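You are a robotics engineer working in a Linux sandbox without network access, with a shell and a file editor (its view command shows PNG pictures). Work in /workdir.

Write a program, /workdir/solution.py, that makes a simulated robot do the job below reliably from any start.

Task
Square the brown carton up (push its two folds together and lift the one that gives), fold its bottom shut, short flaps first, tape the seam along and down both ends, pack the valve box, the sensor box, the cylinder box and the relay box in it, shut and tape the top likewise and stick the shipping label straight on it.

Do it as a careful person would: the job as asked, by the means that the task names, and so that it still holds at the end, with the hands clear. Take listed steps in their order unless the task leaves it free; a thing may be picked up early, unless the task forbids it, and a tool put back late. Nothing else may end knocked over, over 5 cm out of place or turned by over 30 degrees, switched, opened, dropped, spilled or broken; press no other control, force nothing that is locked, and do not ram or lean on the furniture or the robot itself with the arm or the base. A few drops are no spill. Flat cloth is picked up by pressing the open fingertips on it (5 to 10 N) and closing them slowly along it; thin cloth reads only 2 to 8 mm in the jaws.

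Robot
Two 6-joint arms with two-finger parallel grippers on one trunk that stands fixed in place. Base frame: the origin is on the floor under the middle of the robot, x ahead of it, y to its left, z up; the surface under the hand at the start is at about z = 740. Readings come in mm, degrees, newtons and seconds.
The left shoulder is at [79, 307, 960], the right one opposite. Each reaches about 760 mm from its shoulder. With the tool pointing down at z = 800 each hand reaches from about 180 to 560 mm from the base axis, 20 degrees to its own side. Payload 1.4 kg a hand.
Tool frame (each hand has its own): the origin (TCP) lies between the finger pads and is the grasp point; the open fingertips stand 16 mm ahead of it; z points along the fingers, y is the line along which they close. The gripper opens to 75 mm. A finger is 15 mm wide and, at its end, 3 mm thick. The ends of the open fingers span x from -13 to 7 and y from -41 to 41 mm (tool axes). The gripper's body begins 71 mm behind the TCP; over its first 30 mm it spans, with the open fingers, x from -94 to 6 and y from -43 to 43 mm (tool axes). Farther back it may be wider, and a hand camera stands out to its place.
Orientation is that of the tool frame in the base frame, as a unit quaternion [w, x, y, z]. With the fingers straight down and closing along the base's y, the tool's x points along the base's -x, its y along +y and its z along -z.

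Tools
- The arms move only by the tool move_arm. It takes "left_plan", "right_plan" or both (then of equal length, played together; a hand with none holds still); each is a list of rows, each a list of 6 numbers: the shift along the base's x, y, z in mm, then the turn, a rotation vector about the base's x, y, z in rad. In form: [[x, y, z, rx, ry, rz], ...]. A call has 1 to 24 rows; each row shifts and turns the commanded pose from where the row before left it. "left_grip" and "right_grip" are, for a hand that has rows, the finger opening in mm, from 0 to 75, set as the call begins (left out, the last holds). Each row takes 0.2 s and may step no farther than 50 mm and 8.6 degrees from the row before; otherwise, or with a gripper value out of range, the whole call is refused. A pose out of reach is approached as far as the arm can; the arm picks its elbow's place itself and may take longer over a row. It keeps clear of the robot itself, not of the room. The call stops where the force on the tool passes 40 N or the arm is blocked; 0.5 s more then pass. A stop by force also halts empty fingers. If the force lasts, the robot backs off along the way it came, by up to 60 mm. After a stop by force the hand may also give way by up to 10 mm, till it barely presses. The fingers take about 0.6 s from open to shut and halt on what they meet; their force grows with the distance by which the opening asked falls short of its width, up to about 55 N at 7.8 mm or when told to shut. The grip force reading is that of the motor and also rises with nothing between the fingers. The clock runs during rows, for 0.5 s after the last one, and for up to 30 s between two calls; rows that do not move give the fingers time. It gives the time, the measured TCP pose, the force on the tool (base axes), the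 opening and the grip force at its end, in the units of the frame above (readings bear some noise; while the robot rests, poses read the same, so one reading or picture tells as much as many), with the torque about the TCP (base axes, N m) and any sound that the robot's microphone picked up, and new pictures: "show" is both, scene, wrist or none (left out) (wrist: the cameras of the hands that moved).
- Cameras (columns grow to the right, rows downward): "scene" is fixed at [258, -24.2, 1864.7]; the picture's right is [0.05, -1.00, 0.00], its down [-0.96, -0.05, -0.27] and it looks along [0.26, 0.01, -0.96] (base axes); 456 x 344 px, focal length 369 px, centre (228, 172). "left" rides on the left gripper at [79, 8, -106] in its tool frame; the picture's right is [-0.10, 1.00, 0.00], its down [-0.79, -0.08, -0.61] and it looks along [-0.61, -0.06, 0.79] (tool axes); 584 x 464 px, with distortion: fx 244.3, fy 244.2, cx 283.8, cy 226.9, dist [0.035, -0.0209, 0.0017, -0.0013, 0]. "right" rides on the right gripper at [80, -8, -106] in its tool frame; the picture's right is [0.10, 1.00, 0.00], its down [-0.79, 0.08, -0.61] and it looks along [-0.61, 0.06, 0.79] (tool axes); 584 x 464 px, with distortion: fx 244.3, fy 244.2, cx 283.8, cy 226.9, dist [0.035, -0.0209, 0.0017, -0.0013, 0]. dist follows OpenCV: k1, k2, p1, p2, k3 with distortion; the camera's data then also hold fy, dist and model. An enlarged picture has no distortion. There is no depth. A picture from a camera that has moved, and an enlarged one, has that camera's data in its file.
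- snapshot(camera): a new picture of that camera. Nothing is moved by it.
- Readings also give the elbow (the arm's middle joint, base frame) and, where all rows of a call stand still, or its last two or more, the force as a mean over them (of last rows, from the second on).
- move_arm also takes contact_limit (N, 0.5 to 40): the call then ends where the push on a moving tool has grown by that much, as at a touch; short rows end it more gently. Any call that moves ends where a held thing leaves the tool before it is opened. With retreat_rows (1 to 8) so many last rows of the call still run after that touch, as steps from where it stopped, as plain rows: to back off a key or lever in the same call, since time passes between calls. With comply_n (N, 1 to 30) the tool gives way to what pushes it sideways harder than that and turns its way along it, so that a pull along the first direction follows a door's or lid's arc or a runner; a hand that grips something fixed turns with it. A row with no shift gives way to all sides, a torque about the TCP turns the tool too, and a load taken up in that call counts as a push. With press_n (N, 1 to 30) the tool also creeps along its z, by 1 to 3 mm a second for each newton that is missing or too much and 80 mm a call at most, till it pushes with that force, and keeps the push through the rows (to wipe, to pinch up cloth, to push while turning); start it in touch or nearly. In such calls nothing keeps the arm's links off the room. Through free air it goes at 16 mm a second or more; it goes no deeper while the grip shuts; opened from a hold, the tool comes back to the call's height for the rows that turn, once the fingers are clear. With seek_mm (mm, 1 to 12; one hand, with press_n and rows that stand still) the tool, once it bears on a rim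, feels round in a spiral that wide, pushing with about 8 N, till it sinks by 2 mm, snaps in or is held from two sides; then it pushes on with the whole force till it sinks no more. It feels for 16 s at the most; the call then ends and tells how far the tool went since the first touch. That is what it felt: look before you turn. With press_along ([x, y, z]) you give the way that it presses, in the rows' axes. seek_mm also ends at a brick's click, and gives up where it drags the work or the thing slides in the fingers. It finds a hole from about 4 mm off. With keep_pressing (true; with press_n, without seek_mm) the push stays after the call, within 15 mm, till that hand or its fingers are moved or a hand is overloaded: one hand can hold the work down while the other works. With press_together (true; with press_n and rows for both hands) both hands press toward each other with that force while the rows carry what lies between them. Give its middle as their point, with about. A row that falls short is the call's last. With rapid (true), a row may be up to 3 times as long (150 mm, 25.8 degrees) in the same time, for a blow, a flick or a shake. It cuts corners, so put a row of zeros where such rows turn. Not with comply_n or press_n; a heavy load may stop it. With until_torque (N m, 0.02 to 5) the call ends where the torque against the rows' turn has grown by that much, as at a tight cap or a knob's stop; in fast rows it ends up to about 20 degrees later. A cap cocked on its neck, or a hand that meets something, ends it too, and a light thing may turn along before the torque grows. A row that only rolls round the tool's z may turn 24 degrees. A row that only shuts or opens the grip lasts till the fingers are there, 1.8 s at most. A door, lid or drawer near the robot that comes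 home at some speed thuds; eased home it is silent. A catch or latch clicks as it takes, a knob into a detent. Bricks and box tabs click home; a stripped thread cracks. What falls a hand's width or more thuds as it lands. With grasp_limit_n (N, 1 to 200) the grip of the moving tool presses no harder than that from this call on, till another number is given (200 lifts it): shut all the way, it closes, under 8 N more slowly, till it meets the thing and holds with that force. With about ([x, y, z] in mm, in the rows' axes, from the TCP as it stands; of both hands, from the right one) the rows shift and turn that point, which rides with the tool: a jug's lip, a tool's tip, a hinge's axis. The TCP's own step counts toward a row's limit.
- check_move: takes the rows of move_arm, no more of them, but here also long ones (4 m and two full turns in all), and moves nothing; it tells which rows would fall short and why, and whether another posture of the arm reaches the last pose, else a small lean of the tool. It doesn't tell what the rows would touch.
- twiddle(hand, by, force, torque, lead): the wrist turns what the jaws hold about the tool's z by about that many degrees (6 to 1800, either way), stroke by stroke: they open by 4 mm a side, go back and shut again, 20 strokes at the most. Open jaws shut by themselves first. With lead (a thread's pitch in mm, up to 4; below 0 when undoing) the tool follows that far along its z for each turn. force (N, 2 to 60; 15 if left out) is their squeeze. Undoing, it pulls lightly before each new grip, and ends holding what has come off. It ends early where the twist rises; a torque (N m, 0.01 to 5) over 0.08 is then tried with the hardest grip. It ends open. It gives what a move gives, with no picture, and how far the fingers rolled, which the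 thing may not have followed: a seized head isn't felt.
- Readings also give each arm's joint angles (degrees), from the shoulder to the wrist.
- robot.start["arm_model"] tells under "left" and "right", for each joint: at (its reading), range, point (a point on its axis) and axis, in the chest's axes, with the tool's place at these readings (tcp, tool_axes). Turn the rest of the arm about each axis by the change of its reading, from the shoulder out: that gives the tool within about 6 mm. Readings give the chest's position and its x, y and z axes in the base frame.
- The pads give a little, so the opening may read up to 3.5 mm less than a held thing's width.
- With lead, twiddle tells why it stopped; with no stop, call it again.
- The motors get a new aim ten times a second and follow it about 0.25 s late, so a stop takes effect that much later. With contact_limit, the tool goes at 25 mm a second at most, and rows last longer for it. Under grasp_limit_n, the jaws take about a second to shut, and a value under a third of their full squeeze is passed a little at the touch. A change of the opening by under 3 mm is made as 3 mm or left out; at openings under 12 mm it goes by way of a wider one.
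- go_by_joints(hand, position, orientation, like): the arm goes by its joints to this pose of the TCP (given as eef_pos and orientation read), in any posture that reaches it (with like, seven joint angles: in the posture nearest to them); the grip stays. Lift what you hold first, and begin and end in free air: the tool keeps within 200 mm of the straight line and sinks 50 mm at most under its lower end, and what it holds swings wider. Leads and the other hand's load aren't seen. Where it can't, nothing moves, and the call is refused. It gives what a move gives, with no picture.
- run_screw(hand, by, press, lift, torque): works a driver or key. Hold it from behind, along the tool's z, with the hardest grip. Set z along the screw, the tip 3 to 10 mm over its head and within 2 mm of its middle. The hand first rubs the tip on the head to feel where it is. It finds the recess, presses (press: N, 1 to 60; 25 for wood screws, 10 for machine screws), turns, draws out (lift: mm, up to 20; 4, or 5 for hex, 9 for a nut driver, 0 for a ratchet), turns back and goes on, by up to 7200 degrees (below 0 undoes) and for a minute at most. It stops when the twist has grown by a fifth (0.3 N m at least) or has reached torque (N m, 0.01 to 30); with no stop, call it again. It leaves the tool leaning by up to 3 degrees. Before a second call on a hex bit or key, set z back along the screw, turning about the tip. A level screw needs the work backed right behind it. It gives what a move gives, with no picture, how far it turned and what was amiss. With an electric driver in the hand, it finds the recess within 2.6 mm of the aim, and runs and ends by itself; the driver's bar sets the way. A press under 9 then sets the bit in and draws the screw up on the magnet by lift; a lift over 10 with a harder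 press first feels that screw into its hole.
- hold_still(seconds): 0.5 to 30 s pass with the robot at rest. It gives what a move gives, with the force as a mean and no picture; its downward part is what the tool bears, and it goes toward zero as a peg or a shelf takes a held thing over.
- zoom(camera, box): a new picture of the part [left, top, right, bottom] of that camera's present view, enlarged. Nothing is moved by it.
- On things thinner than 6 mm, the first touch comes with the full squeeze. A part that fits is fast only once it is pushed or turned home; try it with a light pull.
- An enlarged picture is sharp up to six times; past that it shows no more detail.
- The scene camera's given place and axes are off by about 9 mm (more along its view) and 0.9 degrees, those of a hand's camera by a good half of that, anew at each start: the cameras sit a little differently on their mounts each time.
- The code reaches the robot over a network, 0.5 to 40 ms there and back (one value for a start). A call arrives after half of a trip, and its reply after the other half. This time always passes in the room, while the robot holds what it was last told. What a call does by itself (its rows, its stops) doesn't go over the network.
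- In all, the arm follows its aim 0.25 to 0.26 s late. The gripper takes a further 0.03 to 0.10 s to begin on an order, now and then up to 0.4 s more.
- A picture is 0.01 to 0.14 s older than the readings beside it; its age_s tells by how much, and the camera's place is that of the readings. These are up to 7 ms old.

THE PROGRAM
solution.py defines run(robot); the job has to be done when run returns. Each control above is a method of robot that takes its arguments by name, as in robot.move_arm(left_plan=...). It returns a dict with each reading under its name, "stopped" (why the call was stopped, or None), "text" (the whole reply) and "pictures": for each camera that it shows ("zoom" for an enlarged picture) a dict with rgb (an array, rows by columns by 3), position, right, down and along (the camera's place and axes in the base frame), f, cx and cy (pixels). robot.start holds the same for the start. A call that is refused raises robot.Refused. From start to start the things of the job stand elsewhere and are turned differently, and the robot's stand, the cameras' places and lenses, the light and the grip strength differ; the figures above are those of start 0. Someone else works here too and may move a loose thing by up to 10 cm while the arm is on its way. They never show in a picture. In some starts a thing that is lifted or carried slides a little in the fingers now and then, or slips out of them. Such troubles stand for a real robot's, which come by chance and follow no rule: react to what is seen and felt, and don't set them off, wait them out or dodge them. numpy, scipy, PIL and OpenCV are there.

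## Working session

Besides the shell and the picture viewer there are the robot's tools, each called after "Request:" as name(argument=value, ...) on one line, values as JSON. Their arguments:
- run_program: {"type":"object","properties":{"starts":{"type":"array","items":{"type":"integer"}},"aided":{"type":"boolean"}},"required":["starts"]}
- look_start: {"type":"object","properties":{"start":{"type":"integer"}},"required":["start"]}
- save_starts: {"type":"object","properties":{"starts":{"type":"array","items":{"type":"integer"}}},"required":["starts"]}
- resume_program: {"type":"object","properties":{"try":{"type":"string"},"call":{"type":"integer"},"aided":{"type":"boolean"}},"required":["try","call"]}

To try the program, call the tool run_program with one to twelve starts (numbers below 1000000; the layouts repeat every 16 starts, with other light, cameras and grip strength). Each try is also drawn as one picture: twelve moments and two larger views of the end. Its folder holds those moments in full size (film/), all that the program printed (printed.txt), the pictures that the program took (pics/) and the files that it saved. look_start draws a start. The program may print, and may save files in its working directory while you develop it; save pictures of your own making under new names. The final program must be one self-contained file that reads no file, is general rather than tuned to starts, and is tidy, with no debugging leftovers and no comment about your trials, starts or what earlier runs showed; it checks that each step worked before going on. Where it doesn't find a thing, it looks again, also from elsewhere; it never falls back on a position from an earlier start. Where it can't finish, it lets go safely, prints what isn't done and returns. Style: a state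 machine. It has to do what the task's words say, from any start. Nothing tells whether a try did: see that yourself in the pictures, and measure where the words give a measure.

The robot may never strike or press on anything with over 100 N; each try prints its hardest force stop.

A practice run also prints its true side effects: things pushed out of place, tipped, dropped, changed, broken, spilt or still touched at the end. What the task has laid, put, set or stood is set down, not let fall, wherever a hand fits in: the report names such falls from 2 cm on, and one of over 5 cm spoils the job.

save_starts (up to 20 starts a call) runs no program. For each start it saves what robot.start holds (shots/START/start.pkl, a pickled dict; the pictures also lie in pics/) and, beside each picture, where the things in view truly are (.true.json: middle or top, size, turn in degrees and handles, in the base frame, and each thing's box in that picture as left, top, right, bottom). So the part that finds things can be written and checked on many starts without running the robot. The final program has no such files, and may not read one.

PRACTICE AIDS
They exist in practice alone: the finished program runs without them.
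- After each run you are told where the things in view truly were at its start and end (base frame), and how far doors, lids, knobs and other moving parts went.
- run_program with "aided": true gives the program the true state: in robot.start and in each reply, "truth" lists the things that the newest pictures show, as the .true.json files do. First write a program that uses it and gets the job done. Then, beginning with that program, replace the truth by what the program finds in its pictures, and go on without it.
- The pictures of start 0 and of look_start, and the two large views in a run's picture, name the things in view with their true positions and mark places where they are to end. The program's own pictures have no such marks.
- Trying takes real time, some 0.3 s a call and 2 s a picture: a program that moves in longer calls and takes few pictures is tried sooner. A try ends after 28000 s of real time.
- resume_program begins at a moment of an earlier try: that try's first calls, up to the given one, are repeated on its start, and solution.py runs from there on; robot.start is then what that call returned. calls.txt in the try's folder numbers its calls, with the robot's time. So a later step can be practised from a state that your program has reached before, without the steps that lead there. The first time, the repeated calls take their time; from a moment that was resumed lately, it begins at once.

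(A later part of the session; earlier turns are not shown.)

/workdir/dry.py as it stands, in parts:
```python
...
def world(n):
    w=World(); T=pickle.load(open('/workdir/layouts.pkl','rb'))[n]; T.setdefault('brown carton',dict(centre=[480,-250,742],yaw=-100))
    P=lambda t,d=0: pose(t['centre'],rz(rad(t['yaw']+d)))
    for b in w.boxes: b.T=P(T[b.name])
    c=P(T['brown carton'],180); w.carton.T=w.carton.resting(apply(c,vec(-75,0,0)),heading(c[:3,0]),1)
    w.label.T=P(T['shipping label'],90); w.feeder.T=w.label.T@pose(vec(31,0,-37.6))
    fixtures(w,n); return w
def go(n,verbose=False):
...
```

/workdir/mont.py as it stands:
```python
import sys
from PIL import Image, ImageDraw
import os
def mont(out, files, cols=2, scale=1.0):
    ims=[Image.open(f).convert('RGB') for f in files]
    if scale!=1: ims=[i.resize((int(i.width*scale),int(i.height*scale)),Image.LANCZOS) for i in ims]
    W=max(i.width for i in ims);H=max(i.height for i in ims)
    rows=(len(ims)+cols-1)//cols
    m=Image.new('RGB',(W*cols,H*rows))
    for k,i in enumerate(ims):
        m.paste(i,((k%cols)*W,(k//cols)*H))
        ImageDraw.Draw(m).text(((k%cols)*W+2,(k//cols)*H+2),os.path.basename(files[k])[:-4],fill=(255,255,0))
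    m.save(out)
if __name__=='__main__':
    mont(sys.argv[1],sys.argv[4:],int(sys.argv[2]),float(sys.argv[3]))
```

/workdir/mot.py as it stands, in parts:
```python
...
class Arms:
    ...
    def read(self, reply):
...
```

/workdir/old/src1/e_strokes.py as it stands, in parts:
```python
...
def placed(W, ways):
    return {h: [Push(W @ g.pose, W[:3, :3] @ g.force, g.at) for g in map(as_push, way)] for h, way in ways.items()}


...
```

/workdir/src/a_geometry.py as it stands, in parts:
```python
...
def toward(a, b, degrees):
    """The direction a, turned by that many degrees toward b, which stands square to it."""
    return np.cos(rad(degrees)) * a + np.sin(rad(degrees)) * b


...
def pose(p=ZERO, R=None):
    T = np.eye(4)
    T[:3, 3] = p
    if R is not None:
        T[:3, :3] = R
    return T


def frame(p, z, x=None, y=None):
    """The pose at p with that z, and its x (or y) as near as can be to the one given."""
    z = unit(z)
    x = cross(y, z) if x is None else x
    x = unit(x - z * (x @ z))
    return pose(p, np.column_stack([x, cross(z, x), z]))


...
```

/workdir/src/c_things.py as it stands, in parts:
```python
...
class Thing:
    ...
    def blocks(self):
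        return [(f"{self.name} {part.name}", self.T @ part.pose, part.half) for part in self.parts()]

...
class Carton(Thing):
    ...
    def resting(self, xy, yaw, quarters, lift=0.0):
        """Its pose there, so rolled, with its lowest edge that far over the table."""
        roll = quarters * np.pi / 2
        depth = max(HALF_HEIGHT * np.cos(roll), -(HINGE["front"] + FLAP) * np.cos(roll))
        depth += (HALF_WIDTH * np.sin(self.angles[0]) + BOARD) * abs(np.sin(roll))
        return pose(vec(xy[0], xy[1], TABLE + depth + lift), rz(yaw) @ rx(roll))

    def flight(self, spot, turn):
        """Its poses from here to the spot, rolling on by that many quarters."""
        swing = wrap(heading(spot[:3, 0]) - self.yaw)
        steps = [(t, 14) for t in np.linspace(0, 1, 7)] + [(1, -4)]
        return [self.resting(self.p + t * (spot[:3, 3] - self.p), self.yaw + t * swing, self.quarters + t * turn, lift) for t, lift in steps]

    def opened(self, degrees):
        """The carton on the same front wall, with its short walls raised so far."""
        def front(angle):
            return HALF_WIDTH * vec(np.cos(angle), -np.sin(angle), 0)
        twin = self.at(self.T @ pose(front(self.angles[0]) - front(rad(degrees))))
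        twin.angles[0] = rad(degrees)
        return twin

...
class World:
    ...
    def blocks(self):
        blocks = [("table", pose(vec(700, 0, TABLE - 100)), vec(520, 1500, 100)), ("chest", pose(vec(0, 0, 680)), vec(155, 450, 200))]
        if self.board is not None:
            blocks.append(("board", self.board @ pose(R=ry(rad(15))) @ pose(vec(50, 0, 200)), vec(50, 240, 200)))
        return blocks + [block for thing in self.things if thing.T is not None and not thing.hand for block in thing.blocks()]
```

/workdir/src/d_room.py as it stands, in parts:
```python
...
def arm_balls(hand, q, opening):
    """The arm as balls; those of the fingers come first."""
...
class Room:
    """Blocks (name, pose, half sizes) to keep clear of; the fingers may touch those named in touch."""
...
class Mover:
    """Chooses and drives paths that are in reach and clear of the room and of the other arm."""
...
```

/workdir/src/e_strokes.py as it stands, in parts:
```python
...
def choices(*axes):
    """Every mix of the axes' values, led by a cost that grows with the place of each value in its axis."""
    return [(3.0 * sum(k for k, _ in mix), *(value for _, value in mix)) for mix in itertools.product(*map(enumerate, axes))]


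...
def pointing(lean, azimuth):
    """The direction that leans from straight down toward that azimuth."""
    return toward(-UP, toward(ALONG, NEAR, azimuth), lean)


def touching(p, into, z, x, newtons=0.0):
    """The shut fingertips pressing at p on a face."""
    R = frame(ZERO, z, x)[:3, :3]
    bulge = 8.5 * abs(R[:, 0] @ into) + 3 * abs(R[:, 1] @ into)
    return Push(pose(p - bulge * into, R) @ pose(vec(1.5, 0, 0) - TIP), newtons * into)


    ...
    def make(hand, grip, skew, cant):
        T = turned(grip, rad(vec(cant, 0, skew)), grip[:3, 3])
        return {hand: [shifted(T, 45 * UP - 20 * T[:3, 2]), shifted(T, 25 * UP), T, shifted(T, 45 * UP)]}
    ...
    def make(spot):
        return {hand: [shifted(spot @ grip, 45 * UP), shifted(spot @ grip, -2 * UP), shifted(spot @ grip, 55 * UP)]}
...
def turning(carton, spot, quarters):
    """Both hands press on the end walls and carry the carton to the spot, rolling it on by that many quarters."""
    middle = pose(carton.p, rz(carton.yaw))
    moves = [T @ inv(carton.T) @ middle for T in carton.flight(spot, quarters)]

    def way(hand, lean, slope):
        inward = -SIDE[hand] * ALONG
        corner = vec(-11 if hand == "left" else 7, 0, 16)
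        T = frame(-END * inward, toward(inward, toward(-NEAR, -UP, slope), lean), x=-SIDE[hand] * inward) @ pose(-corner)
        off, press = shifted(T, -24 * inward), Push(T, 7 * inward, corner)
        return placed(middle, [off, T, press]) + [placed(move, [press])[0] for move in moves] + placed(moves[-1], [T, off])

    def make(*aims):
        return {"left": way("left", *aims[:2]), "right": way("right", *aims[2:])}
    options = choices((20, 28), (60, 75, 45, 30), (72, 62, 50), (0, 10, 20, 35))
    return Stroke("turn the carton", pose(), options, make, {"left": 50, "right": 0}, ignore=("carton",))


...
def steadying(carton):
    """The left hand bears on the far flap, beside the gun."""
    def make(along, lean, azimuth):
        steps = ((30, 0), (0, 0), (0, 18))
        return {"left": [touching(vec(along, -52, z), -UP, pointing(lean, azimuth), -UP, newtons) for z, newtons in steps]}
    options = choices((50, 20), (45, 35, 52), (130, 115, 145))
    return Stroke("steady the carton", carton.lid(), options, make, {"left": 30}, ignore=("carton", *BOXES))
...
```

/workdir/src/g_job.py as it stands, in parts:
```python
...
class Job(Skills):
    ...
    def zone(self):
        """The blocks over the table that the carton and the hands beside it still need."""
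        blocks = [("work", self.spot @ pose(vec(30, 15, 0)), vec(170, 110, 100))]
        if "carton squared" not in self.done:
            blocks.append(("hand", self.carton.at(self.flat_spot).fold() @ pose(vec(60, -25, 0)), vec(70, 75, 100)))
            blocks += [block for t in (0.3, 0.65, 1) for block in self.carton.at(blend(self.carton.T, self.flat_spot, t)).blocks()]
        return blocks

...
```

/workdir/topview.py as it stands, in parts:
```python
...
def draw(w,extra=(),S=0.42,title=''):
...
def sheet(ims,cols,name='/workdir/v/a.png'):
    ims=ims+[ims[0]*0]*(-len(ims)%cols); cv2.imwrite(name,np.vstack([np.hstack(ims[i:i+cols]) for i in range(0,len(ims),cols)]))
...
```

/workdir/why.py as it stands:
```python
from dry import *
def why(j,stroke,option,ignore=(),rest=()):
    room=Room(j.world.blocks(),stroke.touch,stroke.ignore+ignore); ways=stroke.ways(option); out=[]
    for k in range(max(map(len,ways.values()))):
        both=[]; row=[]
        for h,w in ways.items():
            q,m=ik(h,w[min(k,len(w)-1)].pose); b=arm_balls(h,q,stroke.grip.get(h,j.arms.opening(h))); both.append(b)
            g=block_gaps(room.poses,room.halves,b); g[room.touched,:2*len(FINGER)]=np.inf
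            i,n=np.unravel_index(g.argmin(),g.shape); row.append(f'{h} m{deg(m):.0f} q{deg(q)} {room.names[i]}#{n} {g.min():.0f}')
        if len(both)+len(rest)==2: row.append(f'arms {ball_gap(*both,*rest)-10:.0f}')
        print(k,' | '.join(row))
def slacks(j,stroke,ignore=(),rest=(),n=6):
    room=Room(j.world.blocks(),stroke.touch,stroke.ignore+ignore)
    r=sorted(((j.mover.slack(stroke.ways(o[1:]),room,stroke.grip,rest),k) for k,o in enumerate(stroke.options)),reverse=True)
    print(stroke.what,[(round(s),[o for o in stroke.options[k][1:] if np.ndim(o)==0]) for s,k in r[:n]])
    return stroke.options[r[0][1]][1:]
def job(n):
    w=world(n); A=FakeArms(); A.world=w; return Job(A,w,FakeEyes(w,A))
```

```bash
cd /workdir; export OMP_NUM_THREADS=1 OPENBLAS_NUM_THREADS=1; cat >> why.py <<'EOF'
if __name__=='__main__':
    old=Mover.choose; watch=sys.argv[2:]
    def choose(s,stroke,rest=()):
        class j: world=s.world; arms=s.arms; mover=s
        try:
            o=old(s,stroke,rest)
            if any(w in stroke.what for w in watch): slacks(j,stroke,rest=rest); why(j,stroke,o,rest=rest)
            return o
        except Trouble:
            if stroke.options: o=slacks(j,stroke,rest=rest); why(j,stroke,o,rest=rest)
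            raise
    Mover.choose=choose
    j=go(int(sys.argv[1]),True)
    import topview; topview.sheet([topview.draw(j.world,j.zone() if j.flat_spot is not None else [],S=.8)],1)
EOF
python3 why.py 5 2>&1 | grep -A5 "^steady"; grep -n "left" runs/048_start5/solution.py | head -40
```

```text
steady the carton [(-23, [50, 52, 145]), (-25, [50, 45, 145]), (-30, [20, 52, 145]), (-34, [50, 52, 130]), (-46, [50, 45, 130]), (-48, [50, 35, 145])]
0 left m20 q[ 31.  37.  67.  46.  45. -51.] label #30 145 | arms -12
1 left m23 q[ 31.  38.  73.  39.  45. -51.] label #30 116 | arms -23
2 left m23 q[ 31.  38.  73.  39.  45. -51.] label #30 116 | arms -23
5 (430,-130,120) (420,-30,84) room 1 pack -5 gun -1/-1 sim 148 calls 70 pics 32 cpu 2 !!tape: no clear way to steady the carton
6:    M.travel({'left':frame(vec(420,330,980),vec(.6,-.6,-.6),x=-UP)},{'left':0})
12:    def L(s,k,az,lean,xd): return {'left':[fingertips(x.P(s,k,h),toward(-UP,-rz(rad(az))@d,lean),x=(-n,UP,d,-d)[xd]+.01) for h in (30,0)]}
13:    pre,T=L(80,-58,-50,55,1)['left']; M.travel({'left':pre})
14:    A.move({'left':[T,Push(T,-16*UP+3*d)]},mm=15); x.state('hold')
20:    A.move({'right':[x.G((135,0,-78),th),x.G((175,0,-60),th)],'left':[T,pre]}); x.gun()
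21:    M.travel({'left':frame(vec(420,330,980),vec(.6,-.6,-.6),x=-UP)})
30:    M.travel({'left':fingertips(x.P(190,0,0),-d-1.2*UP,x=-UP)},{'left':75}); x.robot.snapshot(camera='left'); x.shot(); C.say()
```

```bash
cd /workdir; export OMP_NUM_THREADS=1 OPENBLAS_NUM_THREADS=1; python3 - <<'EOF'
s=open('src/e_strokes.py').read()
s=s.replace('''    def make(along, lean, azimuth):
        steps = ((30, 0), (0, 0), (0, 18))
        return {"left": [touching(vec(along, -52, z), -UP, pointing(lean, azimuth), -UP, newtons) for z, newtons in steps]}
    options = choices((50, 20), (45, 35, 52), (130, 115, 145))''','''    def make(along, lean, azimuth, roll):
        steps = ((30, 0), (0, 0), (0, 18))
        z = pointing(lean, azimuth)
        return {"left": [touching(vec(along, -56, height), -UP, z, rot(rad(roll) * z) @ UP, newtons) for height, newtons in steps]}
    options = choices((80, 50, 20), (45, 55, 62), (130, 115, 145), (0, 45, -45, 90, -90, 135, -135, 180))''')
open('src/e_strokes.py','w').write(s)
EOF
sed -i 's/rest=(),n=6/rest=(),n=12/' why.py; python3 why.py 5 steady 2>&1 | grep -A25 "^steady"; sed -n 1,32p runs/048_start5/solution.py
```

```text
steady the carton [(6, [80, 62, 145, 90]), (5, [50, 62, 130, 0]), (4, [80, 62, 130, 0]), (4, [80, 55, 130, 0]), (3, [80, 62, 145, 45]), (2, [80, 62, 130, 45]), (2, [80, 55, 130, 45]), (2, [50, 62, 145, 45]), (1, [50, 55, 130, 0]), (1, [80, 45, 145, 0]), (1, [80, 45, 130, 0]), (0, [80, 62, 145, 135])]
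0 left m25 q[22. 40. 78. 33. 32. 33.] feeder #8 139 | arms 6
1 left m27 q[22. 42. 82. 28. 32. 33.] feeder #8 109 | arms 6
2 left m27 q[22. 42. 82. 28. 32. 33.] feeder #8 109 | arms 6
tape cpu 0.7 sim 47.8 [80, 62, 145, 90]
put_gun_down cpu 0.4 sim 13.9 [80, 62, 145, 90]
check_tape cpu 0.0 sim 3.2 [80, 62, 145, 90]
turn the carton [(-40, [28, 30, 72, 0]), (-40, [28, 45, 72, 0]), (-40, [28, 75, 72, 0]), (-40, [28, 60, 72, 0]), (-40, [20, 30, 72, 0]), (-40, [20, 45, 72, 0]), (-40, [20, 75, 72, 0]), (-40, [20, 60, 72, 0]), (-45, [28, 30, 62, 0]), (-45, [28, 45, 62, 0]), (-45, [28, 75, 62, 0]), (-45, [28, 60, 62, 0])]
0 left m11 q[ 59.  30. 152. -77. 113. -57.] chest#32 26 | right m-1 q[-18.  55. 124. -89.  24.  90.] tape gun roll#22 36 | arms 237
1 left m15 q[ 59.  31. 146. -73. 113. -57.] chest#32 29 | right m-5 q[-16.  54. 129. -93.  26.  90.] tape gun roll#22 51 | arms 190
2 left m15 q[ 59.  31. 146. -73. 113. -57.] chest#32 29 | right m-5 q[-16.  54. 129. -93.  26.  90.] tape gun roll#22 51 | arms 190
3 left m19 q[ 59.  27. 147. -69. 113. -57.] chest#32 42 | right m-3 q[-16.  51. 130. -91.  26.  90.] tape gun roll#22 61 | arms 190
4 left m30 q[ 55.  16. 145. -50. 105. -43.] valve box #30 87 | right m27 q[-15.  31. 129. -40.  29.  68.] tape gun roll#22 89 | arms 190
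5 left m33 q[ 51.  10. 142. -38.  95. -31.] valve box #30 90 | right m36 q[-14.  25. 119.  -2.  38.  56.] tape gun roll#22 112 | arms 190
6 left m36 q[ 46.   9. 139. -31.  84. -20.] valve box #30 83 | right m39 q[-11.  26. 106.  24.  48.  51.] tape gun roll#22 125 | arms 190
7 left m38 q[ 41.  12. 137. -30.  73.  -9.] valve box #30 69 | right m32 q[-8. 33. 92. 43. 58. 51.] tape gun roll#17 126 | arms 190
8 left m39 q[ 36.  19. 136. -34.  62.   1.] valve box #30 47 | right m24 q[-5. 43. 76. 60. 67. 53.] tape gun roll#17 114 | arms 190
9 left m41 q[ 31.  30. 134. -42.  51.  12.] valve box #30 19 | right m11 q[-2. 58. 55. 77. 75. 56.] table#1 88 | arms 190
10 left m41 q[ 31.  34. 134. -46.  51.  12.] valve box #30 1 | right m14 q[-2. 59. 57. 74. 75. 56.] table#1 70 | arms 190
11 left m41 q[ 31.  34. 134. -46.  51.  12.] valve box #30 1 | right m14 q[-2. 59. 57. 74. 75. 56.] table#1 70 | arms 190
12 left m36 q[ 29.  31. 139. -48.  49.  11.] valve box #30 5 | right m9 q[-5. 63. 48. 79. 75. 54.] table#1 70 | arms 237
5 (430,-130,120) (420,-30,84) room 1 pack -5 gun -1/-1 sim 181 calls 82 pics 35 cpu 4 !!turn_over: no clear way to turn the carton
import sys; sys.path.insert(0,'/workdir')
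from xdev import *
def run(robot):
    x=X(robot); A,M,C=x.A,x.M,x.C; x.gun_held(); d,n=x.frame()
    x.measure(); A.goal['right']=Push(A.now('right'),-5*UP,x.at)
    M.travel({'left':frame(vec(420,330,980),vec(.6,-.6,-.6),x=-UP)},{'left':0})
    def go(*w,**k): A.move({'right':[x.G((s,0,z),th,(fs,0,fz)) for s,z,th,fs,fz in w]},**{'mm':12,'degrees':4,**k}); return x.gun()
    go((-14,12.5,85,0,-7),(-5,12.5,36,0,-7)); x.measure()
    go((0,12.5,36,0,-7))
    go((0,22,36,0,0),(25,22,36,0,0)); go((25,12.5,36,0,-7)); go((35,12.5,36,0,-7)); x.shot((30,0,0),300)
    go((35,22,36,0,0),(75,22,36,0,0)); go((75,12.5,36,0,-7)); go((95,12.5,36,0,-7)); x.shot((30,0,0),300)
    def L(s,k,az,lean,xd): return {'left':[fingertips(x.P(s,k,h),toward(-UP,-rz(rad(az))@d,lean),x=(-n,UP,d,-d)[xd]+.01) for h in (30,0)]}
    pre,T=L(80,-58,-50,55,1)['left']; M.travel({'left':pre})
    A.move({'left':[T,Push(T,-16*UP+3*d)]},mm=15); x.state('hold')
    go((116,8.5,36,0,-6))
    go((122,0,36,-1.5,-5)); go((126,-12,36,-3,-3.5)); go((126,-30,36,-5,-1.5)); go((126,-50,36,-5,0)); go((126,-78,36,-5,0)); x.shot((110,0,0),300)
    for th in (50,56,62,68,75):
        go((126+max(0,th-49)*.45,-78,th,-4,0))
        if 'snap' in A.heard: break
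    A.move({'right':[x.G((135,0,-78),th),x.G((175,0,-60),th)],'left':[T,pre]}); x.gun()
    M.travel({'left':frame(vec(420,330,980),vec(.6,-.6,-.6),x=-UP)})
    G=pose(vec(469,-496,769),rz(np.radians(10))); T=G@x.H
    T=pose(T[:3,3]-vec(0,30,4),rz(np.radians(14))@T[:3,:3])
    if ik('right',T)[1]<0: T=pose(T[:3,3],rz(np.radians(-28))@T[:3,:3])
    M.travel({'right':shifted(T,50*UP)})
    A.move({'right':[T,Push(T,-5*UP,A.weight['right'][1])]},mm=12)
    A.weight['right']=(0,ZERO); del M.held['right']; A.move({'right':[T,T,T]},grip={'right':60})
    A.move({'right':shifted(T,80*UP)}); x.thing('red tape gun'); t=x.robot.truth['red tape gun']
    B=x.blocks; M.blocks=lambda: B()+gun_blocks(pose(t['centre'],rz(rad(t['yaw']))))+[('card',pose((900,-300,740)),vec(190,300,350))]
    M.travel({'left':fingertips(x.P(190,0,0),-d-1.2*UP,x=-UP)},{'left':75}); x.robot.snapshot(camera='left'); x.shot(); C.say()
    carry(x,vec(445,-130),115,np.pi/2)
    carry(x,vec(430,-190),100,np.pi/2); x.shot()
```

```bash
cd /workdir; sed -n 33,80p runs/048_start5/solution.py; grep -n "def carry" -A28 xdev.py; grep -n -i "carry\|opt" runs/048_start5/printed.txt runs/048_start5/log.txt 2>/dev/null | head
```

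```text
66:def carry(x,goal,yaw,turn,F=7):
67-    A,M,C=x.A,x.M,x.C; C.say(); d,n=x.frame(); C0=C.T.copy(); y0=heading(d); r0=np.round(np.arctan2(C0[2,1],C0[2,2])/(np.pi/2))*np.pi/2
68-    def at(t,up,k=1):
69-        r=r0+t*turn; low=78*abs(np.sin(r))+max(52.5*np.cos(r),-126*np.cos(r))
70-        return pose(vec(*(C0[:2,3]+t*(goal-C0[:2,3])),TABLE+up+low),rz(y0+t*(rad(yaw)-y0))@rx(r0+k*t*turn))@inv(C0)
71-    def way(k): return [at(t,15,k) for t in np.linspace(0,1,7)]+[at(1,-4,k)]
72-    P={}; G={'left':50,'right':0}
73-    for h in SIDE:
74-        e=-SIDE[h]*d
75-        def mk(a,u,s,k):
76-            T=frame(x.c-113.5*e,toward(e,toward(-n,-UP,u),a),x=s*e); T=T@pose(-vec(7 if s>0 else -13,0,16))
77-            return {h:[shifted(T,-22*e),T]+[W@T for W in way(k)]+[way(k)[-1]@shifted(T,-22*e)]}
78-        opts=[(0,a,u,-1,1) for a in (20,28) for u in range(0,91,15)]+[(abs(a-50)*.2+(1-k)*30,a,u,1,k) for a in (45,55,65,72) for u in range(0,61,10) for k in (1,.8,.6)]
79-        o=M.choose('carry',opts,mk,opening=G[h],ignore=('carton',),plenty=25); P[h]=mk(*o)[h]; log(h,o,M.slack(mk(*o),Room(M.blocks(),ignore=('carton',)),G[h]))
80-    M.travel({h:P[h][0] for h in P},G); x.state()
81-    W=[np.eye(4)]*2+way(1)
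82-    def go(*ks): A.move({h:[Push(P[h][k],-SIDE[h]*F*W[k][:3,:3]@d) for k in ks] for h in P},mm=25,degrees=7.6); x.state(ks); C.say()
83-    go(1); go(2,3,4,5,6,7,8); go(9)
84-    A.move({h:[P[h][9],P[h][10]] for h in P}); C.say()
```

```bash
cd /workdir; ls runs/048_start5; grep -n "^.*left (\|right (" runs/048_start5/*.txt | cut -c1-200 | head; tail -32 runs/048_start5/log.txt | cut -c1-260
```

```text
aims.pkl
calls.txt
film
film.png
log.txt
pics
printed.txt
solution.py
[20]  goal [126.   0. -78.] read [113.4   9.4 -72.8] true [118.    5.6 -73.2] F [-5.2 -1.4 -1.3] carton [-7. -9.  0.]
[22]  goal [126.4   0.  -78. ] read [114.6   6.8 -75.4] true [114.8   8.2 -78.4] F [-4.4 -1.9 -2.2] carton [ -9. -13.   0.]
[23]  goal [129.1  -0.  -78. ] read [117.8   4.9 -70.8] true [117.8   5.8 -75.6] F [-5.1 -3.2 -4.8] carton [ -9. -13.   0.]
[24]  goal [131.8  -0.  -78. ] read [127.5  -2.1 -66.7] true [126.3  -0.1 -72.8] F [-5.6 -4.5 -7.4] carton [ -9. -13.  -0.]
[25]  goal [134.6   0.  -78. ] read [135.6  -8.1 -60. ] true [133.2  -4.3 -66.4] F [ -5.8  -7.2 -10.5] carton [ -9. -13.  -0.]
[26]  goal [137.7  -0.  -78. ] read [144.7 -17.3 -50.9] true [140.8 -10.1 -58.8] F [ -4.9  -9.5 -13.4] carton [ -9. -13.  -0.]
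[27]  goal [175.  -0. -60.] read [177.5   4.7 -62.5] true [166.9  11.9 -73.4] F [-0.6 -3.2 -4. ] carton [-21. -14.  -0.]
   [29] move_arm: heard: snap
     red tape gun [452.0, -506.0, 769.0] 28.0 0 [740.0, 798.0]
[37]  carton [462. -94. 866.] yaw 135 cant -0 roll 180 shear 88 bb=90 fb=90 lb=99 rb=92
[37]  carton [462. -94. 866.] yaw 135 cant -0 roll 180 shear 88 bb=90 fb=90 lb=99 rb=92
left [20, 60, -1, 1] 28.29233588140027
right [72, 0, 1, 1] 23.381883463014475
[38]  t=250.9 L tip[143.4  -3.9 -68.1] e[ 3.5  2.2 -5. ] F[-2.6 -1.  -1.3] g49.9 R tip[-140.2   -2.7  -52.1] e[ 2.  -0.6  0.4] F[-0.2  0.8  2. ] g0.0
[39] (1,) t=251.8 L tip[112.2   2.6 -54.2] e[-5.7  8.8  8.8] F[-8.  -1.5 -1.5] g49.9 R tip[-111.2   -0.4  -51.2] e[8.9 1.8 1.3] F[5.7 0.2 3.7] g0.0
[39]  carton [465. -87. 866.] yaw 139 cant 0 roll -180 shear 88 bb=90 fb=90 lb=99 rb=92
[40] (2, 3, 4, 5, 6, 7, 8) t=256.2 L tip[101.9  12.4 -95. ] e[ 1.3  5.4 -3.1] F[-4.6  0.5  0.5] g49.9 R tip[-122.9   72.7  -83.6] e[ 4.  -5.5  4.5] F[ 5.7 -1.4  0. ] g0.0
[40]  carton [ 439. -132.  820.] yaw 121 cant 1 roll -90 shear 88 bb=90 fb=90 lb=97 rb=91
[41] (9,) t=256.9 L tip[  99.8   13.4 -100.8] e[-0.7  6.4 10.2] F[-5.2  0.5 -1.8] g49.8 R tip[-126.    73.3 -103.2] e[ 0.9 -4.9  3.8] F[ 6.1 -1.5  0.5] g0.0
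[41]  carton [ 437. -136.  818.] yaw 119 cant -0 roll -90 shear 88 bb=90 fb=90 lb=97 rb=91
[42]  carton [ 436. -136.  818.] yaw 119 cant 0 roll -90 shear 88 bb=90 fb=90 lb=97 rb=91
[42]  carton [ 436. -136.  818.] yaw 119 cant 0 roll -90 shear 88 bb=90 fb=90 lb=97 rb=91
left [28, 60, -1, 1] 13.406994016131545
right [72, 10, 1, 1] 10.200543376183305
[44]  t=266.4 L tip[142.5  -2.6 -64.5] e[ 0.9  3.2 -2. ] F[-2.3 -1.3 -1.5] g49.9 R tip[-142.     0.4  -50.7] e[0.1 2.6 2.2] F[ 0.1 -1.9  1.5] g0.0
[45] (1,) t=267.3 L tip[110.5  -0.9 -48. ] e[-9.1  4.8 14.5] F[-10.9  -2.4  -4.3] g49.9 R tip[-116.9    1.7  -50.8] e[3.3 3.8 2. ] F[ 6.7 -3.   1.5] g0.0
[45]  carton [ 440. -135.  818.] yaw 121 cant -0 roll -90 shear 88 bb=90 fb=90 lb=97 rb=91
[46] (2, 3, 4, 5, 6, 7, 8) t=271.6 L tip[ 72.5   8.7 -73.4] e[ 0.6  6.5 -4.2] F[-4.6  1.   0.2] g49.9 R tip[-157.1   67.   -63. ] e[ 0.9 -4.2  2.6] F[ 6.3 -1.7 -0.2] g0.0
[46]  carton [ 412. -194.  794.] yaw 102 cant 0 roll -0 shear 88 bb=90 fb=90 lb=96 rb=91
[47] (9,) t=272.3 L tip[ 70.6   7.1 -76.1] e[-1.2  4.9 12.2] F[-5.4  1.6 -3. ] g49.8 R tip[-158.    67.9  -82.7] e[ 0.  -3.3  1.9] F[ 6.3 -1.8  0.3] g0.0
[47]  carton [ 410. -196.  793.] yaw 101 cant -0 roll -0 shear 88 bb=90 fb=90 lb=96 rb=91
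[48]  carton [ 410. -196.  792.] yaw 101 cant 0 roll 0 shear 88 bb=90 fb=90 lb=96 rb=91
```

```bash
cd /workdir; export OMP_NUM_THREADS=1 OPENBLAS_NUM_THREADS=1; python3 - <<'EOF'
s=open('src/e_strokes.py').read()
s=s.replace('''    def make(along, lean, azimuth, roll):
        steps = ((30, 0), (0, 0), (0, 18))
        z = pointing(lean, azimuth)
        return {"left": [touching(vec(along, -56, height), -UP, z, rot(rad(roll) * z) @ UP, newtons) for height, newtons in steps]}
    options = choices((80, 50, 20), (45, 55, 62), (130, 115, 145), (0, 45, -45, 90, -90, 135, -135, 180))''','''    def make(along, lean, azimuth):
        steps = ((30, 0), (0, 0), (0, 18))
        return {"left": [touching(vec(along, -56, z), -UP, pointing(lean, azimuth), UP, newtons) for z, newtons in steps]}
    options = choices((70, 45), (55, 62), (130, 145))''')
s=s.replace('''        return placed(middle, [off, T, press]) + [placed(move, [press])[0] for move in moves] + placed(moves[-1], [T, off])
''','''        spin = np.linspace(0, 0.6 * quarters * (hand == "right"), len(moves))
        frames = [move @ pose(R=rx(-angle)) for move, angle in zip(moves, spin)]
        return placed(middle, [off, T, press]) + [placed(W, [press])[0] for W in frames] + placed(frames[-1], [T, off])
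''')
s=s.replace('''(72, 62, 50), (0, 10, 20, 35))''','''(62, 72, 50), (20, 10, 35, 0))''')
open('src/e_strokes.py','w').write(s)
EOF
python3 why.py 5 turn 2>&1 | grep -A55 "^check_tape" | cut -c1-220
```

```text
check_tape cpu 0.0 sim 2.8 [70, 55, 130]
turn the carton [(14, [28, 75, 72, 10]), (14, [28, 75, 72, 20]), (14, [28, 75, 62, 10]), (14, [28, 75, 62, 20]), (12, [28, 75, 50, 10]), (9, [28, 60, 50, 10]), (9, [28, 60, 72, 10]), (9, [28, 60, 72, 20]), (9, [28, 60, 6
0 left m28 q[ 45.  12. 147. -42.  83. -20.] valve box #30 52 | right m20 q[-18.  42. 108.  -5.  22.  46.] tape gun roll#22 49 | arms 270
1 left m34 q[ 46.  16. 141. -40.  84. -20.] valve box #30 51 | right m21 q[-16.  39. 115. -13.  23.  51.] tape gun roll#22 58 | arms 222
2 left m34 q[ 46.  16. 141. -40.  84. -20.] valve box #30 51 | right m21 q[-16.  39. 115. -13.  23.  51.] tape gun roll#22 58 | arms 222
3 left m34 q[ 46.  13. 141. -36.  84. -20.] valve box #30 65 | right m21 q[-16.  37. 115. -11.  23.  51.] tape gun roll#22 70 | arms 222
4 left m39 q[ 41.  10. 136. -27.  73.  -9.] valve box #30 80 | right m28 q[-14.  33. 106.  14.  30.  44.] tape gun roll#22 93 | arms 222
5 left m42 q[ 36.  12. 133. -24.  62.   1.] valve box #30 87 | right m35 q[-13.  34.  97.  32.  37.  42.] tape gun roll#22 108 | arms 222
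6 left m44 q[ 31.  17. 131. -26.  51.  12.] valve box #30 86 | right m30 q[-12.  37.  89.  45.  43.  42.] tape gun roll#22 113 | arms 222
7 left m39 q[ 28.  25. 130. -35.  41.  25.] valve box #30 75 | right m26 q[-10.  42.  80.  56.  50.  44.] tape gun roll#22 108 | arms 222
8 left m31 q[ 26.  36. 129. -50.  33.  42.] valve box #30 57 | right m21 q[-8. 49. 70. 65. 57. 46.] tape gun roll#22 95 | arms 222
9 left m16 q[ 24.  52. 126. -72.  28.  63.] valve box #30 32 | right m15 q[-6. 58. 59. 73. 62. 49.] tape gun roll#22 75 | arms 222
10 left m13 q[ 24.  56. 124. -75.  28.  63.] valve box #30 14 | right m20 q[-7. 56. 68. 63. 60. 47.] tape gun roll#22 57 | arms 222
11 left m13 q[ 24.  56. 124. -75.  28.  63.] valve box #30 14 | right m20 q[-7. 56. 68. 63. 60. 47.] tape gun roll#22 57 | arms 222
12 left m11 q[ 22.  54. 129. -77.  25.  62.] valve box #19 15 | right m16 q[-9. 60. 59. 69. 60. 45.] tape gun roll#22 47 | arms 270
turn_over cpu 0.6 sim 9.4 [28, 75, 62, 20]
turn the carton [(-12, [28, 75, 50, 0]), (-12, [28, 75, 50, 10]), (-12, [28, 75, 50, 20]), (-12, [28, 75, 72, 35]), (-12, [28, 75, 72, 10]), (-12, [28, 75, 72, 20]), (-12, [28, 75, 62, 10]), (-12, [28, 75, 62, 20]), (-15
0 left m27 q[ 45.  25. 148. -56.  83. -20.] valve box #30 7 | right m0 q[-18.  70.  99. -80.   2.  90.] tape gun hub#26 -10 | arms 270
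1 left m32 q[ 46.  27. 143. -53.  84. -20.] valve box #30 3 | right m2 q[-16.  69. 104. -83.   4.  90.] tape gun roll#26 -7 | arms 222
2 left m32 q[ 46.  27. 143. -53.  84. -20.] valve box #30 3 | right m2 q[-16.  69. 104. -83.   4.  90.] tape gun roll#26 -7 | arms 222
3 left m32 q[ 46.  24. 143. -49.  84. -20.] valve box #30 17 | right m2 q[-16.  66. 106. -82.   4.  90.] tape gun roll#26 7 | arms 222
4 left m35 q[ 41.  21. 140. -41.  73.  -9.] valve box #30 27 | right m7 q[-16.  53. 100.   1.   9.  33.] tape gun roll#26 36 | arms 222
5 left m38 q[ 36.  22. 137. -38.  62.   1.] valve box #30 32 | right m14 q[-15.  52.  92.  25.  16.  24.] tape gun roll#22 42 | arms 222
6 left m41 q[ 31.  27. 134. -39.  51.  12.] valve box #30 33 | right m21 q[-14.  52.  87.  37.  23.  24.] tape gun roll#22 42 | arms 222
7 left m39 q[ 28.  34. 131. -45.  41.  25.] valve box #30 28 | right m26 q[-13.  54.  81.  47.  30.  26.] tape gun roll#22 40 | arms 222
8 left m31 q[ 26.  44. 128. -57.  33.  42.] valve box #30 19 | right m23 q[-12.  58.  74.  55.  37.  29.] tape gun roll#22 34 | arms 222
9 left m12 q[ 24.  58. 124. -76.  28.  63.] valve box #30 6 | right m19 q[-11.  63.  66.  63.  43.  33.] tape gun roll#22 28 | arms 222
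10 left m10 q[ 24.  62. 122. -78.  28.  63.] valve box #30 -12 | right m21 q[-12.  64.  70.  55.  40.  31.] tape gun roll#22 26 | arms 222
11 left m10 q[ 24.  62. 122. -78.  28.  63.] valve box #30 -12 | right m21 q[-12.  64.  70.  55.  40.  31.] tape gun roll#22 26 | arms 222
12 left m7 q[ 22.  61. 127. -81.  25.  62.] valve box #30 -4 | right m16 q[-14.  69.  61.  63.  40.  28.] tape gun roll#22 12 | arms 270
5 (430,-130,120) (420,-30,84) room 1 pack -5 gun -1/-1 sim 190 calls 86 pics 41 cpu 4 !!turn_over: no clear way to turn the carton
```

```bash
cd /workdir; ls runs/048_start5/film | head -20; python3 mont.py v/a.png 2 1 $(ls runs/048_start5/film/* | tail -4)
```

```text
00_195s.png
01_197s.png
02_197s.png
03_208s.png
04_219s.png
05_219s.png
06_236s.png
07_236s.png
08_248s.png
09_262s.png
10_262s.png
11_273s.png
```

View /workdir/v/a.png

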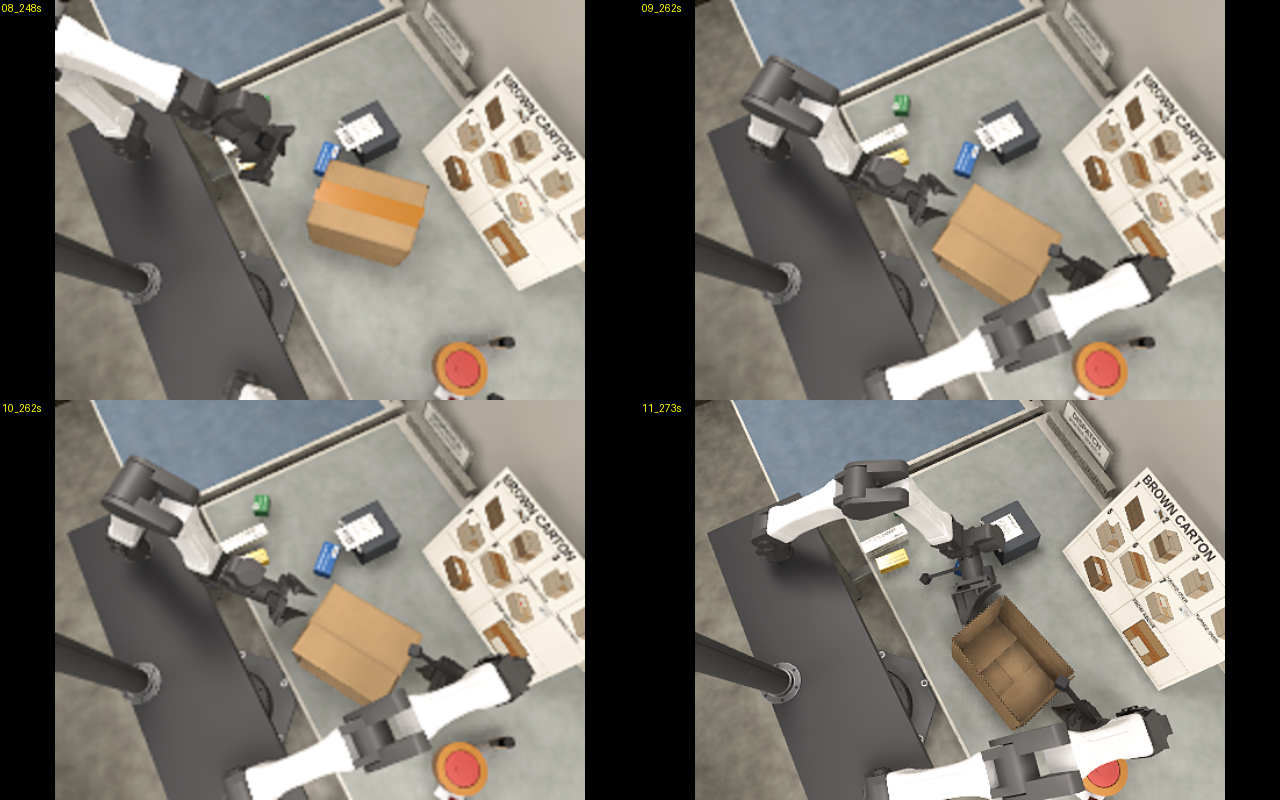

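```bash
cd /workdir; export OMP_NUM_THREADS=1 OPENBLAS_NUM_THREADS=1; cat > t.py <<'EOF'
from why import *
j=job(5); c0=j.carton.opened(90)
room=Room(j.world.blocks()[:2])
def test(hand,q,y0,y1,lean,slope,sg,k,xy=(435,-130)):
    c=c0.at(c0.resting(xy,rad(y0),q)); spot=pose(vec(*xy,0),rz(rad(y1)))
    middle=pose(c.p,rz(c.yaw)); fl=c.flight(spot,1); moves=[T@inv(c.T)@middle for T in fl]
    inward=-SIDE[hand]*ALONG; corner=vec(-11 if sg<0 else 7,0,16)
    T=frame(-END*inward,toward(inward,toward(-NEAR,-UP,slope),lean),x=sg*inward)@pose(-corner)
    spin=np.minimum(np.arange(8)/6,1)*(1-k)*np.pi/2; m=99; g=999; cg=999
    for W,a,C in zip(moves,spin,fl):
        qq,mm=ik(hand,W@pose(R=rx(-a))@T); m=min(m,deg(mm))
        if m<5: return None
        b=arm_balls(hand,qq,50 if k==1 else 0); g=min(g,room.gap(b[18:])); cg=min(cg,Room(c.at(C).blocks(),('carton',)).gap(b))
    return round(min(g,3*m+20,cg+40)),round(g),round(m),round(cg),(lean,slope,sg,k)
for q in (2,3):
  for y0,y1 in ((120,120),(120,105),(105,105),(105,120),(90,90)):
    for hand in SIDE:
        r=[test(hand,q,y0,y1,*o) for o in itertools.product((20,28,35,42,50,62,72),range(0,91,15),(1,-1),(1,.6,0))]
        r=sorted([x for x in r if x and (x[4][2]>0 or x[4][0]<40)],reverse=True)
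        print(q,y0,y1,hand[0],[x for x in r if x[4][3]==1][:2],'|',[x for x in r if x[4][3]<1][:2])
EOF
python3 t.py
```

```text
2 120 120 l [(55, 55, 35, 24, (35, 45, -1, 1)), (55, 55, 30, 25, (35, 30, -1, 1))] | [(55, 55, 41, 24, (35, 90, -1, 0)), (55, 55, 41, 24, (35, 75, -1, 0.6))]
2 120 120 r [] | [(75, 90, 18, 43, (62, 15, 1, 0.6)), (69, 120, 18, 29, (72, 30, 1, 0.6))]
2 120 105 l [(55, 55, 30, 25, (35, 30, -1, 1)), (55, 55, 24, 24, (35, 45, -1, 1))] | [(55, 55, 45, 24, (35, 90, -1, 0)), (55, 55, 41, 24, (35, 75, -1, 0))]
2 120 105 r [] | [(79, 100, 27, 39, (62, 30, 1, 0.6)), (75, 90, 18, 43, (62, 15, 1, 0.6))]
2 105 105 l [(55, 55, 24, 25, (35, 30, -1, 1)), (55, 55, 24, 24, (35, 45, -1, 1))] | [(55, 55, 45, 24, (35, 90, -1, 0)), (55, 55, 44, 24, (35, 75, -1, 0))]
2 105 105 r [] | [(83, 90, 29, 43, (62, 15, 1, 0.6)), (79, 100, 27, 39, (62, 30, 1, 0.6))]
2 105 120 l [(55, 55, 34, 24, (35, 45, -1, 1)), (55, 55, 27, 24, (35, 60, -1, 1))] | [(55, 55, 41, 24, (35, 90, -1, 0)), (55, 55, 41, 24, (35, 75, -1, 0.6))]
2 105 120 r [] | [(83, 90, 22, 43, (62, 15, 1, 0.6)), (69, 120, 18, 29, (72, 30, 1, 0.6))]
2 90 90 l [(55, 55, 21, 25, (35, 30, -1, 1)), (44, 55, 8, 24, (35, 45, -1, 1))] | [(55, 55, 47, 24, (35, 60, -1, 0)), (55, 55, 42, 24, (35, 75, -1, 0))]
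2 90 90 r [(67, 69, 16, 58, (50, 15, 1, 1)), (52, 62, 11, 43, (62, 15, 1, 1))] | [(79, 100, 24, 39, (62, 30, 1, 0.6)), (74, 74, 32, 47, (50, 30, 1, 0.6))]
3 120 120 l [(29, 29, 33, 24, (35, 45, -1, 1)), (29, 29, 27, 25, (35, 60, -1, 1))] | [(29, 29, 40, 24, (35, 90, -1, 0)), (29, 29, 38, 24, (35, 75, -1, 0.6))]
3 120 120 r [] | [(46, 66, 28, 6, (72, 15, 1, 0.6)), (45, 61, 18, 5, (62, 15, 1, 0.6))]
3 120 105 l [(29, 29, 24, 24, (35, 45, -1, 1)), (29, 29, 15, 25, (35, 60, -1, 1))] | [(29, 29, 42, 24, (35, 90, -1, 0)), (29, 29, 38, 24, (35, 75, -1, 0))]
3 120 105 r [(36, 66, 5, 11, (72, 15, 1, 1))] | [(48, 48, 21, 11, (50, 30, 1, 0.6)), (46, 66, 28, 6, (72, 15, 1, 0.6))]
3 105 105 l [(29, 29, 24, 24, (35, 45, -1, 1)), (29, 29, 15, 25, (35, 60, -1, 1))] | [(29, 29, 47, 24, (35, 90, -1, 0)), (29, 29, 43, 24, (35, 75, -1, 0))]
3 105 105 r [(36, 66, 5, 11, (72, 15, 1, 1))] | [(50, 51, 10, 11, (50, 90, 1, 0)), (48, 48, 23, 11, (50, 30, 1, 0.6))]
3 105 120 l [(29, 29, 30, 24, (35, 45, -1, 1)), (29, 29, 27, 25, (35, 60, -1, 1))] | [(29, 29, 41, 24, (35, 75, -1, 0.6)), (29, 29, 40, 24, (35, 90, -1, 0))]
3 105 120 r [] | [(46, 66, 11, 6, (72, 15, 1, 0.6)), (45, 61, 23, 5, (62, 15, 1, 0.6))]
3 90 90 l [(29, 29, 17, 24, (35, 30, -1, 1)), (29, 29, 8, 24, (35, 45, -1, 1))] | [(30, 30, 11, -9, (62, 30, 1, 0)), (29, 29, 47, 24, (35, 60, -1, 0))]
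3 90 90 r [(43, 43, 9, 20, (50, 15, 1, 1)), (25, 25, 18, 35, (42, 15, 1, 1))] | [(51, 51, 32, 11, (50, 90, 1, 0)), (48, 48, 32, 11, (50, 30, 1, 0.6))]
```

```bash
cd /workdir; export OMP_NUM_THREADS=1 OPENBLAS_NUM_THREADS=1; python3 - <<'EOF'
s=open('src/e_strokes.py').read()
s=s.replace('''np.linspace(0, 0.6 * quarters''','''np.linspace(0, rad(36) * quarters''')
s=s.replace('''choices((20, 28), (60, 75, 45, 30), (62, 72, 50), (20, 10, 35, 0))''','''choices((28, 35, 39), (45, 60, 30), (52, 60), (30, 15, 45))''')
open('src/e_strokes.py','w').write(s)
EOF
python3 why.py 5 2>&1 | grep -A55 "^check_tape" | cut -c1-220; python3 dry.py
```

```text
check_tape cpu 0.0 sim 2.8 [70, 55, 130]
turn_over cpu 0.1 sim 9.2 [35, 45, 52, 15]
turn_over cpu 0.3 sim 9.2 [39, 45, 52, 15]
turn_over cpu 0.0 sim 0.0 [39, 45, 52, 15]
pack cpu 0.4 sim 23.4 [0]
pack cpu 0.7 sim 14.4 ['left', 0, 0]
pack cpu 0.7 sim 23.4 [0]
pack the sensor box [(-89, [0])]
0 right m-30 q[ 19.  63.  14. 118.  93.  80.] table#0 199
1 right m19 q[18. 44. 82. 69. 93. 78.] table#0 63
2 right m25 q[18. 48. 84. 63. 93. 78.] table#0 25
3 right m26 q[18. 48. 84. 62. 93. 78.] table#0 23
4 right m27 q[18. 48. 85. 61. 93. 78.] table#0 18
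5 right m-30 q[ 19.  63.  14. 118.  93.  80.] table#0 199
5 (430,-130,120) (420,-30,84) room 1 pack -2 gun -1/-1 sim 269 calls 127 pics 59 cpu 5 !!pack: no clear way to pack the sensor box
0 (430,-130,120) (450,-70,92) room 3 pack -5 gun -1/-1 sim 200 calls 95 pics 38 cpu 2 !!put_gun_down: no clear way to set the tape gun down
2 (430,-130,120) (450,-70,92) room 1 pack -5 gun -1/-1 sim 168 calls 77 pics 34 cpu 2 !!put_gun_down: no clear route for the arm
1 (430,-130,120) (450,-70,92) room 2 pack 0 gun -1/-1 sim 326 calls 154 pics 65 cpu 6 !!pack: no clear way to pack the sensor box
3 (430,-130,120) (405,10,92) room 1 pack -5 gun -1/-1 sim 167 calls 77 pics 34 cpu 4 !!put_gun_down: no clear route for the arm
4 (415,-170,120) room -1 pack -5 gun -2/-1 sim 2 calls 1 pics 1 cpu 3 !!survey: no room to square the carton
6 (415,-170,120) room -1 pack -5 gun -2/-1 sim 2 calls 1 pics 1 cpu 3 !!survey: no room to square the carton
5 (430,-130,120) (420,-30,84) room 1 pack -2 gun -1/-1 sim 269 calls 127 pics 59 cpu 5 !!pack: no clear way to pack the sensor box
7 (460,-130,120) (450,-70,92) room 1 pack -5 gun 0/-1 sim 220 calls 99 pics 49 cpu 3 !!pack: no clear way to take the valve box
8 (430,-130,120) (450,-70,92) room 3 pack -5 gun -1/-1 sim 230 calls 108 pics 51 cpu 3 !!pack: no clear way to take the valve box
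10 (445,-130,120) (450,-70,92) room 2 pack -5 gun -1/-1 sim 164 calls 79 pics 34 cpu 2 !!tape: no clear way to steady the carton
9 (430,-130,120) (435,-70,92) room 2 pack -2 gun -1/-1 sim 294 calls 136 pics 61 cpu 5 !!pack: no clear way to pack the sensor box
11 (430,-130,120) room -1 pack -5 gun -2/-1 sim 2 calls 1 pics 1 cpu 3 !!survey: no room to square the carton
13 (430,-130,120) (450,-70,92) room 2 pack -5 gun -1/-1 sim 177 calls 86 pics 36 cpu 3 !!put_gun_down: no clear route for the arm
12 (415,-190,120) room -1 pack -5 gun -2/-1 sim 2 calls 1 pics 1 cpu 4 !!survey: no room to square the carton
14 (430,-130,120) (435,-70,92) room 1 pack -5 gun -1/-1 sim 168 calls 77 pics 34 cpu 2 !!put_gun_down: no clear route for the arm
15 (430,-130,120) (450,-70,92) room 2 pack -1 gun -1/-1 sim 308 calls 146 pics 63 cpu 6 !!pack: no clear way to pack the sensor box
```

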